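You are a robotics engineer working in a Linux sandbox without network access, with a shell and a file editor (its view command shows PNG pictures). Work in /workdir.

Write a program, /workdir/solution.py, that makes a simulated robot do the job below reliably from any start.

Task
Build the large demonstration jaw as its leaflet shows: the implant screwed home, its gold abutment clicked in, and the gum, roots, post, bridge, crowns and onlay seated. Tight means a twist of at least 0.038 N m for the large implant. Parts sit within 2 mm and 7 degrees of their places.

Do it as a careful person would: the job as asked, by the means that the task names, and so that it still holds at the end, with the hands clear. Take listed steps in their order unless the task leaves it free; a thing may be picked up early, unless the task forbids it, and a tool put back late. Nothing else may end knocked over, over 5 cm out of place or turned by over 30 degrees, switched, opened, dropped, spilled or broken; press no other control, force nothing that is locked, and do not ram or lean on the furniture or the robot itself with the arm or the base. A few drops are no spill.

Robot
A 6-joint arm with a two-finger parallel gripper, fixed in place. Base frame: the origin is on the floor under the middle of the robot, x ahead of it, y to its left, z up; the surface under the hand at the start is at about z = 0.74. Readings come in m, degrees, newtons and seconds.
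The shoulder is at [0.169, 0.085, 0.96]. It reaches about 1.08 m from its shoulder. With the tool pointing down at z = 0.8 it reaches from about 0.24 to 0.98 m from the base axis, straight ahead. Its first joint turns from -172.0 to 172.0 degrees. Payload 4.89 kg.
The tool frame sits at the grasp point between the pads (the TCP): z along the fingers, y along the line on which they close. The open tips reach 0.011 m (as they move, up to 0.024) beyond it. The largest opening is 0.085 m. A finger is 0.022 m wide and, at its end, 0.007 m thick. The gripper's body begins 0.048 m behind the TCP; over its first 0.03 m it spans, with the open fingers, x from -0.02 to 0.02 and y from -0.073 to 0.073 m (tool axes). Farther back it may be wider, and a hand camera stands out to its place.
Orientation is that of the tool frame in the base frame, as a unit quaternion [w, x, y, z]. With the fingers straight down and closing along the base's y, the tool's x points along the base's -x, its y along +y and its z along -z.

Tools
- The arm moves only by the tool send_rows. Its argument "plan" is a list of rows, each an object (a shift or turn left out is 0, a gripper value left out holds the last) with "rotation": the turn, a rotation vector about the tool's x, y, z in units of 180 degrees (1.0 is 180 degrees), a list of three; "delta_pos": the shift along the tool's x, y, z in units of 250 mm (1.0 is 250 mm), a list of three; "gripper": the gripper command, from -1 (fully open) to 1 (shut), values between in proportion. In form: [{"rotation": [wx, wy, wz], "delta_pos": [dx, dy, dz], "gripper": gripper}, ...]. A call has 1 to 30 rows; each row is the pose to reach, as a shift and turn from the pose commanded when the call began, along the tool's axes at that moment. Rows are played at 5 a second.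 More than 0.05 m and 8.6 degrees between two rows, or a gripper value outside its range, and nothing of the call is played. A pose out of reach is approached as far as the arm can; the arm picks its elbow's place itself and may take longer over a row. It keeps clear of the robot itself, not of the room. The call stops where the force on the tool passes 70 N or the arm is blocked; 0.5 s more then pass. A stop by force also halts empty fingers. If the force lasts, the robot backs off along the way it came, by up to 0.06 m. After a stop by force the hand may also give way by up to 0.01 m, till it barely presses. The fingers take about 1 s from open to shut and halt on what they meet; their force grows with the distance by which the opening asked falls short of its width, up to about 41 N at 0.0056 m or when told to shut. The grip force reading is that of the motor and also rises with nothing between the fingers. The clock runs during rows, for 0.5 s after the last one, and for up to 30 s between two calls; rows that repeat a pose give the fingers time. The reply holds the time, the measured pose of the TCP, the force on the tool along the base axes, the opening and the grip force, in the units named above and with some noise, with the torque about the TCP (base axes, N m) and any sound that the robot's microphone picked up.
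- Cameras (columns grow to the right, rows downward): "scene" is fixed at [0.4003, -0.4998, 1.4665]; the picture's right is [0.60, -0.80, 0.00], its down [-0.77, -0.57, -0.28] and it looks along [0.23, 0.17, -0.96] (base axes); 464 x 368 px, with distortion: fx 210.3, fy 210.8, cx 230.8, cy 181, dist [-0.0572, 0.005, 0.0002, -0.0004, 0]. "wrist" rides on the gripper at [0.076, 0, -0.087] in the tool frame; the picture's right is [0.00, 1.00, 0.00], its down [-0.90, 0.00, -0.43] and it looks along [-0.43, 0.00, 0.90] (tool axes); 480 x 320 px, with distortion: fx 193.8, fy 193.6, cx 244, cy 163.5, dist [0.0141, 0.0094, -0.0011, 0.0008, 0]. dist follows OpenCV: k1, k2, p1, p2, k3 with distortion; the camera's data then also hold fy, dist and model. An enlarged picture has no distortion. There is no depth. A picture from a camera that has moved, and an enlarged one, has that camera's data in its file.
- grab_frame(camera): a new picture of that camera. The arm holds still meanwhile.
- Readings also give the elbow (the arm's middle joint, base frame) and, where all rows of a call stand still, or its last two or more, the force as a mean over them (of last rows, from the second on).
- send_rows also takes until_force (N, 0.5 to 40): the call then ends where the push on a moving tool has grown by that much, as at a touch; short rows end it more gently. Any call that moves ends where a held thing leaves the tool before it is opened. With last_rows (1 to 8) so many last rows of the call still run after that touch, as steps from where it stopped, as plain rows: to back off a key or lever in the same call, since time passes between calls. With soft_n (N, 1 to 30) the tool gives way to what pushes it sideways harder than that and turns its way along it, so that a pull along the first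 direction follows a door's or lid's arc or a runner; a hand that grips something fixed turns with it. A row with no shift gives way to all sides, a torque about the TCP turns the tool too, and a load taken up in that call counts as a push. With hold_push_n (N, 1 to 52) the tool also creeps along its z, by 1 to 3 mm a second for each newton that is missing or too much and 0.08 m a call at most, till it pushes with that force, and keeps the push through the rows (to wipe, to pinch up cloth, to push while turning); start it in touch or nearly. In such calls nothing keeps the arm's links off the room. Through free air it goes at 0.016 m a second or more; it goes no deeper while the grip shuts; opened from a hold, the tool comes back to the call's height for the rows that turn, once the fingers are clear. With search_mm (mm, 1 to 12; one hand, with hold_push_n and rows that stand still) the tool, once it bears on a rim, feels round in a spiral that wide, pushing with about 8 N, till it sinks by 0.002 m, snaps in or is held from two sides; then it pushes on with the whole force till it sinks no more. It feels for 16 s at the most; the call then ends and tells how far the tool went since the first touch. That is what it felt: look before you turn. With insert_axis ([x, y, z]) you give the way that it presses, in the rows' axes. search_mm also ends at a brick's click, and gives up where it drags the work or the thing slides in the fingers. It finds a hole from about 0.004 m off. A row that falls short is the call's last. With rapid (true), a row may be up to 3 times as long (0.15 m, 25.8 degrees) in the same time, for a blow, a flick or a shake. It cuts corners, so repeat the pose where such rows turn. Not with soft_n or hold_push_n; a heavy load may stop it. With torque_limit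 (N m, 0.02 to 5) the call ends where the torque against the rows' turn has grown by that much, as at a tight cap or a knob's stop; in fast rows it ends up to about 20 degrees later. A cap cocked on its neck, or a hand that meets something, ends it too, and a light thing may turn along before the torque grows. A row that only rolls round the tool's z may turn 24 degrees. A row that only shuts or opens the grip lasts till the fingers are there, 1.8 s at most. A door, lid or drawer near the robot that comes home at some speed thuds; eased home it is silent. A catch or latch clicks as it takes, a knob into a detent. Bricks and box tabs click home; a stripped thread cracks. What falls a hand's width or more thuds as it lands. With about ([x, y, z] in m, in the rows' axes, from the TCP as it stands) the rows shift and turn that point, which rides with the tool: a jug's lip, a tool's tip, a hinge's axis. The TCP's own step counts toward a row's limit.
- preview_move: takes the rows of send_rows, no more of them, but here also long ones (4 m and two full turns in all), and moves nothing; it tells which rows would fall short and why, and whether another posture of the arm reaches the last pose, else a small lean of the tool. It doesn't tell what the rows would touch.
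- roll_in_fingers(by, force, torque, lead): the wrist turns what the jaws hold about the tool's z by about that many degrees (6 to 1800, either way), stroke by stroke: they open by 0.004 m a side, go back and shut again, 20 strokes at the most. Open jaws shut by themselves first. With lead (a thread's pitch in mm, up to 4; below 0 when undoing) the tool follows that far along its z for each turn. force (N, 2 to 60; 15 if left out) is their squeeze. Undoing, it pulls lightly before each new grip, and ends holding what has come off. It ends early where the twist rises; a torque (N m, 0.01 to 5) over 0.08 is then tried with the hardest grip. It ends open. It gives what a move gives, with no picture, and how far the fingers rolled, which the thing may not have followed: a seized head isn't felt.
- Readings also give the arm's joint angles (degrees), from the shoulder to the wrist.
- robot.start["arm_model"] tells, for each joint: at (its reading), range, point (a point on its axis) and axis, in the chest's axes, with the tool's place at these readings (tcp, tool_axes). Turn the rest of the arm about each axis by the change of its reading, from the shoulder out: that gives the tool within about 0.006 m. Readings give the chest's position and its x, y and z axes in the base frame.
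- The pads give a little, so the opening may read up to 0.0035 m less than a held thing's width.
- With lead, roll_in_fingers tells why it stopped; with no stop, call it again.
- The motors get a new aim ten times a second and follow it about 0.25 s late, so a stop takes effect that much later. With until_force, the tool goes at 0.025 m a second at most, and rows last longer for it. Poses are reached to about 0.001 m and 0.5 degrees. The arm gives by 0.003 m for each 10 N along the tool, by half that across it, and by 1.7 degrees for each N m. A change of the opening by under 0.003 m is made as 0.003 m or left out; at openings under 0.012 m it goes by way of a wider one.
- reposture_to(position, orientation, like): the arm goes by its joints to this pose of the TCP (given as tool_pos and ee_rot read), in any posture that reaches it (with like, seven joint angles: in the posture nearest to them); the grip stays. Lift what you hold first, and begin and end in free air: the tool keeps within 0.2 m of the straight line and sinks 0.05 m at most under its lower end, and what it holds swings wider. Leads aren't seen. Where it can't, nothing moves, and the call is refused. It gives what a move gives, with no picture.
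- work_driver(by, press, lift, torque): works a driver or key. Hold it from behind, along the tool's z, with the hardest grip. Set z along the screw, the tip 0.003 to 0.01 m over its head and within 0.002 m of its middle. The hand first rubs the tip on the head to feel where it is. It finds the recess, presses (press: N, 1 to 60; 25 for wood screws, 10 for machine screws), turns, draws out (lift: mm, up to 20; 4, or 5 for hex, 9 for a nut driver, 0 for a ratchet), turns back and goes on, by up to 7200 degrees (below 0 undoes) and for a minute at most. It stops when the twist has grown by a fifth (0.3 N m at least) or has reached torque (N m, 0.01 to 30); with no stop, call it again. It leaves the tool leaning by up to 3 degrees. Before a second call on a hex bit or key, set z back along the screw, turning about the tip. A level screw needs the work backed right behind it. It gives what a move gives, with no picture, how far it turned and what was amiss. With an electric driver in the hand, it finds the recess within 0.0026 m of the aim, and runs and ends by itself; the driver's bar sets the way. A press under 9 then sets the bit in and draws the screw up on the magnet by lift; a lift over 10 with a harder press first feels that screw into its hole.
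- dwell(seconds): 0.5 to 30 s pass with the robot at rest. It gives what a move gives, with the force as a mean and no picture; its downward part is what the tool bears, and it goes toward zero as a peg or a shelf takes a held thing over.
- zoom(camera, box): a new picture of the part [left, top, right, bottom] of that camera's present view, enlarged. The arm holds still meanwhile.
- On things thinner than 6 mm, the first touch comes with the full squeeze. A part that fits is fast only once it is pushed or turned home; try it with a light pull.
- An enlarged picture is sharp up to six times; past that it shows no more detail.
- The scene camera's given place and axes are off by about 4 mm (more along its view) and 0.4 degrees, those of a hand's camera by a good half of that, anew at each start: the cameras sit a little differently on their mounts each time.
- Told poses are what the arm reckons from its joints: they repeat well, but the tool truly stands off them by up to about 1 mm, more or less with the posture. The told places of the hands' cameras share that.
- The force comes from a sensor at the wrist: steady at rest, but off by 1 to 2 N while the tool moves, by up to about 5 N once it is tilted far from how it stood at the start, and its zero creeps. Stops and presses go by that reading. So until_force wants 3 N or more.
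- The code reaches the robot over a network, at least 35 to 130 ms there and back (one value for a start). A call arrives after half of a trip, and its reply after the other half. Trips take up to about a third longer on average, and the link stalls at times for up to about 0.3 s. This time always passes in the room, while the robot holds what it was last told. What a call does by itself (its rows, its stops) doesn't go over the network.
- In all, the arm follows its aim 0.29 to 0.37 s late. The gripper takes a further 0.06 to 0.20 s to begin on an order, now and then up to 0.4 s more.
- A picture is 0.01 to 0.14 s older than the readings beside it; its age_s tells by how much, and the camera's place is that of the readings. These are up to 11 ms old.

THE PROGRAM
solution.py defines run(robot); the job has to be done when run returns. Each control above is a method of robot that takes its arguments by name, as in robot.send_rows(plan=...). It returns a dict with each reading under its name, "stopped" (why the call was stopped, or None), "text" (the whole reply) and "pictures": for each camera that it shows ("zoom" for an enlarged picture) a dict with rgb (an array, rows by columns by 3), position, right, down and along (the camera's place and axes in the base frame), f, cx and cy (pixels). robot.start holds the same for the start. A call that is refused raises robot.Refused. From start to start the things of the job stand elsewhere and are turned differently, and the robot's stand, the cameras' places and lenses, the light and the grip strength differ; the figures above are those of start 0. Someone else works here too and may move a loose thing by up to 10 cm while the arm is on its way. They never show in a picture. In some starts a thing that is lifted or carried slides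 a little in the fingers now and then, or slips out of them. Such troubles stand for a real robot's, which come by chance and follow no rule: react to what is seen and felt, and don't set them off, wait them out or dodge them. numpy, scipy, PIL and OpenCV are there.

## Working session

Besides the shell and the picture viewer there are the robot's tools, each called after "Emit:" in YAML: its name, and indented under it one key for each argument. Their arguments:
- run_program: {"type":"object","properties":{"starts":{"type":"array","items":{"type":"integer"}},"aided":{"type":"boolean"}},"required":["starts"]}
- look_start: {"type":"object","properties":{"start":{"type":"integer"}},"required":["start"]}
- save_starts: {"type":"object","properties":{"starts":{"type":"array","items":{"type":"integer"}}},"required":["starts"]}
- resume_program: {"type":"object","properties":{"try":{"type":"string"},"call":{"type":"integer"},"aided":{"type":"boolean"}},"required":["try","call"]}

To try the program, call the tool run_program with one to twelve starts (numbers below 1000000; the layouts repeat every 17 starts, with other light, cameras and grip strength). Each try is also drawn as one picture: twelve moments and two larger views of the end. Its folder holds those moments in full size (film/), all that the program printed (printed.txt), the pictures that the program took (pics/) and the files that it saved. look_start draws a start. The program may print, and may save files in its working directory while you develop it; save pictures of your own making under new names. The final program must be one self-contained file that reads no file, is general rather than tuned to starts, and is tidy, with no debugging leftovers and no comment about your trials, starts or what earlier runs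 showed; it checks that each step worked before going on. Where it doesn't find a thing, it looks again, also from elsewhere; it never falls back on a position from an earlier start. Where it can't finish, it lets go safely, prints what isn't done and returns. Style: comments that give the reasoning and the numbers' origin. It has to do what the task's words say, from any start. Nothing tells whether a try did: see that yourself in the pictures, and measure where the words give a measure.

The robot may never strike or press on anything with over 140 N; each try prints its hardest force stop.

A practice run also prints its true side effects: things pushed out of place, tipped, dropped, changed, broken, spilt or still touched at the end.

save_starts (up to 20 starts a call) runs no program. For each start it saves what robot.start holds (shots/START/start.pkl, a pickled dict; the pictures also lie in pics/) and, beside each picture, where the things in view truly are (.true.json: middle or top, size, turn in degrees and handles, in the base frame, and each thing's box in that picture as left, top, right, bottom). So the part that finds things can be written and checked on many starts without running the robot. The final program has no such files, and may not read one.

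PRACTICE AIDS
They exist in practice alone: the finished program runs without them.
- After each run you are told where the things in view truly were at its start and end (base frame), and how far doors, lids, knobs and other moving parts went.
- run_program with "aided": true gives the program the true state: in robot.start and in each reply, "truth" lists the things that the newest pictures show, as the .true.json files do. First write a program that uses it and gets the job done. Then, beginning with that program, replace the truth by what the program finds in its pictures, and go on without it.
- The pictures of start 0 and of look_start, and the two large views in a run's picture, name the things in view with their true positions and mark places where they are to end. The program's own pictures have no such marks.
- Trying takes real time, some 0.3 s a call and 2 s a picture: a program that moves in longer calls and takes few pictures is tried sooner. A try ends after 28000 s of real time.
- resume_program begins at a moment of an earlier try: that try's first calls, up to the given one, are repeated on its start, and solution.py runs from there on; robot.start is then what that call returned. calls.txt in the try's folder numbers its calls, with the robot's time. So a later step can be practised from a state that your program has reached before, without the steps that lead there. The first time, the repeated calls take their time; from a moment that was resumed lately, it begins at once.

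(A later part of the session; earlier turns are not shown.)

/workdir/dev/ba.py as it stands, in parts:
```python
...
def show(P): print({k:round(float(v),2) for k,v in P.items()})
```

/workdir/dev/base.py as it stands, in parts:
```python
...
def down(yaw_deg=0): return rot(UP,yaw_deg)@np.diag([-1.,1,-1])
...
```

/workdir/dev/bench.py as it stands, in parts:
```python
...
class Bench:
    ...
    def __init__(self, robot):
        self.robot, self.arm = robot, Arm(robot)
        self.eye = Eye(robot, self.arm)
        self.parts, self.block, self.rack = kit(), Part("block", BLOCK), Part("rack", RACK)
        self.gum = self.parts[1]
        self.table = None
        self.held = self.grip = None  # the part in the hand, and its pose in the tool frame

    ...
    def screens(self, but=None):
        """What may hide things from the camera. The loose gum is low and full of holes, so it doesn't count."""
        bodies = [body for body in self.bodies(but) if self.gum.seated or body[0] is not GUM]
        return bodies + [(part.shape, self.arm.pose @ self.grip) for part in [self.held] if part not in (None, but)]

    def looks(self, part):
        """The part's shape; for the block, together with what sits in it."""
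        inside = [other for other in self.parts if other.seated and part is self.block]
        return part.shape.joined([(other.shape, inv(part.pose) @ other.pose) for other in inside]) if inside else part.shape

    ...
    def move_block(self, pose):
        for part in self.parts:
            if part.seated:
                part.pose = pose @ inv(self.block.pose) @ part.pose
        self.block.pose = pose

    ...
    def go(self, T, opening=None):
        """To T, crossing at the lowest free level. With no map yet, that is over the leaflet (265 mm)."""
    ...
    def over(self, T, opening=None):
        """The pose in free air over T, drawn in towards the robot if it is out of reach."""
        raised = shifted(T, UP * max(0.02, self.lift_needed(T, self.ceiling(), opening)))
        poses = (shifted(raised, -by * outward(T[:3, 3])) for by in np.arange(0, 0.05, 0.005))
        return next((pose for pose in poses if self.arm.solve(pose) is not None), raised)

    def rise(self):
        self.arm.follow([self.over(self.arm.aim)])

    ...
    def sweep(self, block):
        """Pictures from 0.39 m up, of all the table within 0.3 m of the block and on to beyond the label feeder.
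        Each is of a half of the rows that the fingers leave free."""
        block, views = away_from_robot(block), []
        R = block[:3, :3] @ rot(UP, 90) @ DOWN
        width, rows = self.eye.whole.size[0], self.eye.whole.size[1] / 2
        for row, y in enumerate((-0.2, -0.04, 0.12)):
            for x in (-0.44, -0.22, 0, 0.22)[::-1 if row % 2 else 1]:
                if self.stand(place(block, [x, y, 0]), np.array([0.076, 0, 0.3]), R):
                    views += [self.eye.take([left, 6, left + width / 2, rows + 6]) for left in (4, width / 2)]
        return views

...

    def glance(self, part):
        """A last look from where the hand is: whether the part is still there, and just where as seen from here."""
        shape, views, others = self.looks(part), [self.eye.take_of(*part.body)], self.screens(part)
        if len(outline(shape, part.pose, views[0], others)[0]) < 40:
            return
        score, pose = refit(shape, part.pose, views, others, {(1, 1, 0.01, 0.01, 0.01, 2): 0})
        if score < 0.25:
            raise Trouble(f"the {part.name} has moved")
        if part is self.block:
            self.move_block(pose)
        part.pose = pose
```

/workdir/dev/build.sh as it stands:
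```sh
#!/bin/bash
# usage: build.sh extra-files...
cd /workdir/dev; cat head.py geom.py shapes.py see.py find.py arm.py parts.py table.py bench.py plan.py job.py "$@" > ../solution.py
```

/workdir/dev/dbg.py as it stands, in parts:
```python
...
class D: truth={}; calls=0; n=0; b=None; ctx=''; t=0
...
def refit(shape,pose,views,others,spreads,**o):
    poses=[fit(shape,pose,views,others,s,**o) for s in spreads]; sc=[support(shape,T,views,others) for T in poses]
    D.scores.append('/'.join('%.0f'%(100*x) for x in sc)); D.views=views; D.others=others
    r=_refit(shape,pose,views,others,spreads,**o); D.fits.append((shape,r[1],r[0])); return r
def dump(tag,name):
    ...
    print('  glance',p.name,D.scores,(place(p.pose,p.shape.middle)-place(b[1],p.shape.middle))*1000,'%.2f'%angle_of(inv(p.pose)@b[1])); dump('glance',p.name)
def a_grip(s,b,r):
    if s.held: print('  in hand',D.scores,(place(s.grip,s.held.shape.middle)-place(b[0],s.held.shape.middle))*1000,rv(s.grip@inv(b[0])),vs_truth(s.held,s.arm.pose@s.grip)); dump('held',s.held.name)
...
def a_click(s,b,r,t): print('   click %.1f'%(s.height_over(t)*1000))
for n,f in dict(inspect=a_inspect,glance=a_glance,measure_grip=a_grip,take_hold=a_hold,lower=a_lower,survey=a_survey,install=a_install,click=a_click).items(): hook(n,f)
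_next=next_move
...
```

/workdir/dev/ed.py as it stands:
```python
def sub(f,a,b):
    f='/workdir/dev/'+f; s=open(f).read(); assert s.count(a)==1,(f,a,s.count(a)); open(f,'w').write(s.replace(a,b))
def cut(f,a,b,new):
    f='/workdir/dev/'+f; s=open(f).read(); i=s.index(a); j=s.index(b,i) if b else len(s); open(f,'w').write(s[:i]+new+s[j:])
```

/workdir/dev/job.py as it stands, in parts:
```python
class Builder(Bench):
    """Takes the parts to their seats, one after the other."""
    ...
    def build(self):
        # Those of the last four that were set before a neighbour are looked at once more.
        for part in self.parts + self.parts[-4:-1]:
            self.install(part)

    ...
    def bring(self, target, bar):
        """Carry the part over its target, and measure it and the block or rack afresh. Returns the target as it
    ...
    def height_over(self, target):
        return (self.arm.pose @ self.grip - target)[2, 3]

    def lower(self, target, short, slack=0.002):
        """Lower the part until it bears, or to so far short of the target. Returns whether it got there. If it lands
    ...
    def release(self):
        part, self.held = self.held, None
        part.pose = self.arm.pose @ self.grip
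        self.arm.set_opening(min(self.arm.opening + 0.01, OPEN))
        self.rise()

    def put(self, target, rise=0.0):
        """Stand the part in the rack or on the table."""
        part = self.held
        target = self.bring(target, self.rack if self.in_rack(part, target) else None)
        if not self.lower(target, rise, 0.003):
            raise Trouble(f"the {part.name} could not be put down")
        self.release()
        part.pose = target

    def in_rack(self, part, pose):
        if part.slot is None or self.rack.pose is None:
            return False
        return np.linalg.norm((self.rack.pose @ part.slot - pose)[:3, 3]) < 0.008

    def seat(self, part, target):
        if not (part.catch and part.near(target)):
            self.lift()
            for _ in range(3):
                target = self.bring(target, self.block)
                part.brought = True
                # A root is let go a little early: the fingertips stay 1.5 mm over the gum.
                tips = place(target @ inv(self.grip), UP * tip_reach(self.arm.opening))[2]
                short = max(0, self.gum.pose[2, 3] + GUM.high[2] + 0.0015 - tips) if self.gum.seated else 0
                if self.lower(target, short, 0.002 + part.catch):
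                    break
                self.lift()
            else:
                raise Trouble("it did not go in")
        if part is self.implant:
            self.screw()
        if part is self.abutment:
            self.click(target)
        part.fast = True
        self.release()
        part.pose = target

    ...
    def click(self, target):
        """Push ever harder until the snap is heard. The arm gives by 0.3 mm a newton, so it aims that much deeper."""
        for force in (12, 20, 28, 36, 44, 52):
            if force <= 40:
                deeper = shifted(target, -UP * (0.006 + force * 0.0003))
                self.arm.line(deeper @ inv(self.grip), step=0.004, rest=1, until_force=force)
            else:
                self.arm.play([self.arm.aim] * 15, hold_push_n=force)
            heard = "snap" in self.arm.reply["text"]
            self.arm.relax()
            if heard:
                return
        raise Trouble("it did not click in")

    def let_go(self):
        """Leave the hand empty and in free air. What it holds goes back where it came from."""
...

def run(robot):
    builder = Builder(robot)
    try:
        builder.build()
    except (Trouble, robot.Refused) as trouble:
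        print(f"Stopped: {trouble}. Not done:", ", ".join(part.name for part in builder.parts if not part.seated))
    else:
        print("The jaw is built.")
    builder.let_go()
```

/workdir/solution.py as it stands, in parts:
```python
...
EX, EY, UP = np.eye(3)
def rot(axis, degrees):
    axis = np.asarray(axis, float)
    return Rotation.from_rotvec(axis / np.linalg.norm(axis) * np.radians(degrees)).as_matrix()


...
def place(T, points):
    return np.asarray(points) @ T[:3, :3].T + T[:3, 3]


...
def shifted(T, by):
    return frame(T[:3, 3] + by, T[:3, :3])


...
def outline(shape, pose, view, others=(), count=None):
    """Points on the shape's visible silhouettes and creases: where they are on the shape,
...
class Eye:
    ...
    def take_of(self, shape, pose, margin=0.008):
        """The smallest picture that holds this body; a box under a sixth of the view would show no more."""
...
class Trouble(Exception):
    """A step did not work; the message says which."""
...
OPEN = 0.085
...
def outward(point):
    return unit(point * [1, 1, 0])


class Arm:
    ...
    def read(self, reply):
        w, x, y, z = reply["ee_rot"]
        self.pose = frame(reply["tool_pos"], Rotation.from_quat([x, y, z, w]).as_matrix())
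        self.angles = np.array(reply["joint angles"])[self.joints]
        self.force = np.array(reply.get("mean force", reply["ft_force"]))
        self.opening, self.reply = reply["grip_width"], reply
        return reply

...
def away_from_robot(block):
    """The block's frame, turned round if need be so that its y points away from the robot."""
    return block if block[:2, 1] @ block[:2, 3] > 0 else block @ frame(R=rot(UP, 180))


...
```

View /workdir/m1.png

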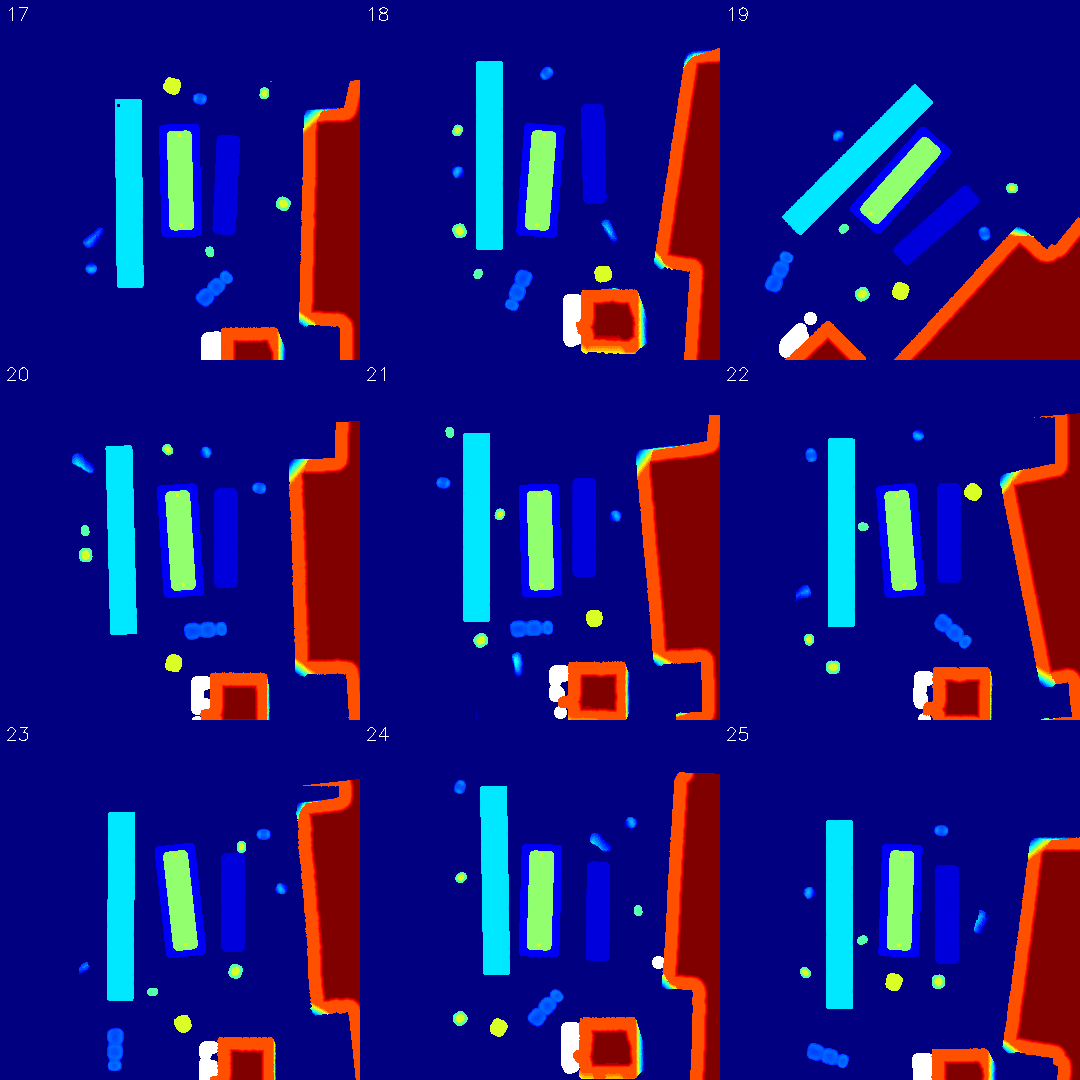

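```bash
cd /workdir/dev; python3 - <<'E'
from ed import *
sub('bench.py','''        self.table = None
        self.held''','''        self.table, self.sweeps = None, 0
        self.held''')
cut('bench.py','''        """Pictures from 0.39 m up''','''        R = block[:3, :3] @ rot(UP, 90)''','''        """Pictures from 0.39 m up, of all the table within 0.3 m of the block and on to beyond the label feeder.
        Each is of a half of the rows that the fingers leave free. Later sweeps look from 50 mm to one side
        or another, so that what was hidden or faint may show."""
        aside = rot(UP, 110 * self.sweeps) @ EX * (0.05 if self.sweeps else 0)
        block, views = shifted(away_from_robot(block), aside), []
        self.sweeps += 1
''')
cut('bench.py','''    def glance(self, part):''',None,'''    def sight(self, part):
        """Where the part is, as seen from where the hand is; it is an error if it has left its place."""
        shape, views, others = self.looks(part), [self.eye.take_of(*part.body)], self.screens(part)
        if len(outline(shape, part.pose, views[0], others)[0]) < 40:
            return part.pose
        score, pose = refit(shape, part.pose, views, others, {(1, 1, 0.01, 0.01, 0.01, 2): 0})
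        if score < 0.25:
            raise Trouble(f"the {part.name} has moved")
        return pose

    def glance(self, part):
        """A last look before the hand goes down. From here the camera's errors are much those of the hand."""
        if part is self.block:
            self.move_block(self.sight(part))
        else:
            part.pose = self.sight(part)
''')
sub('job.py','''        target = self.bring(target, self.rack if self.in_rack(part, target) else None)
        if not self.lower(target, rise, 0.003):
            raise Trouble(f"the {part.name} could not be put down")
''','''        rack = self.rack if self.in_rack(part, target) else None
        target = self.bring(target, rack)
        if not self.lower(target, rise, 0.003):
            raise Trouble(f"the {part.name} could not be put down")
        if rack:
            self.sight(rack)  # nothing is let go over a hole that has gone
''')
sub('job.py','''                if self.lower(target, short, 0.002 + part.catch):
                    break
''','''                if self.lower(target, short, 0.002 + part.catch):
                    self.sight(self.block)
                    break
''')
sub('job.py','''            if heard:
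                return
        raise''','''            if heard or self.height_over(target) < 0.001:
                return
        self.release()
        raise''')
sub('job.py','''"""Push ever harder until the snap is heard. The arm''','''"""Push ever harder until it snaps home. The arm''')
cut('job.py','''def run(robot):''',None,'''    def retire(self):
        """With open fingers to 0.1 m over the work."""
        self.let_go()
        self.go(shifted(self.arm.aim, 0.1 * UP - 0.05 * outward(self.arm.aim[:3, 3])), OPEN)


def run(robot):
    builder = Builder(robot)
    try:
        builder.build()
        print("The jaw is built.")
    except (Trouble, robot.Refused) as trouble:
        print(f"Stopped: {trouble}. Not done:", ", ".join(part.name for part in builder.parts if not part.seated))
    try:
        builder.retire()
    except (Trouble, robot.Refused) as trouble:
        print(f"The hand could not be drawn back: {trouble}")
''')
sub('job.py','''            self.rise()


    def retire''','''            self.rise()

    def retire''')
sub('dbg.py','''def a_grip(''','''def a_sight(s,b,r,p):
    if s.held and s.arm.pose[2,3]-s.over(s.arm.pose)[2,3]<-.021 or r is None: print('  sight',p.name,D.scores,r is not None and (place(r,p.shape.middle)-p.middle)*1000); dump('sight',p.name)
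def a_grip(''')
sub('dbg.py','''glance=a_glance,''','''glance=a_glance,sight=a_sight,''')
E
./build.sh dbg.py; python3 -c "import ast;ast.parse(open('/workdir/solution.py').read())"; tail -30 job.py
```

```text
        """Leave the hand empty and in free air. What it holds goes back where it came from."""
        part = self.held
        try:
            if part is not None:
                self.check_hold()
                self.lift()
                self.put(part.pose)
        except (Trouble, self.robot.Refused):
            if self.held is not None:
                self.release()
        if self.table is not None:
            self.rise()

    def retire(self):
        """With open fingers to 0.1 m over the work."""
        self.let_go()
        self.go(shifted(self.arm.aim, 0.1 * UP - 0.05 * outward(self.arm.aim[:3, 3])), OPEN)


def run(robot):
    builder = Builder(robot)
    try:
        builder.build()
        print("The jaw is built.")
    except (Trouble, robot.Refused) as trouble:
        print(f"Stopped: {trouble}. Not done:", ", ".join(part.name for part in builder.parts if not part.seated))
    try:
        builder.retire()
    except (Trouble, robot.Refused) as trouble:
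        print(f"The hand could not be drawn back: {trouble}")
```

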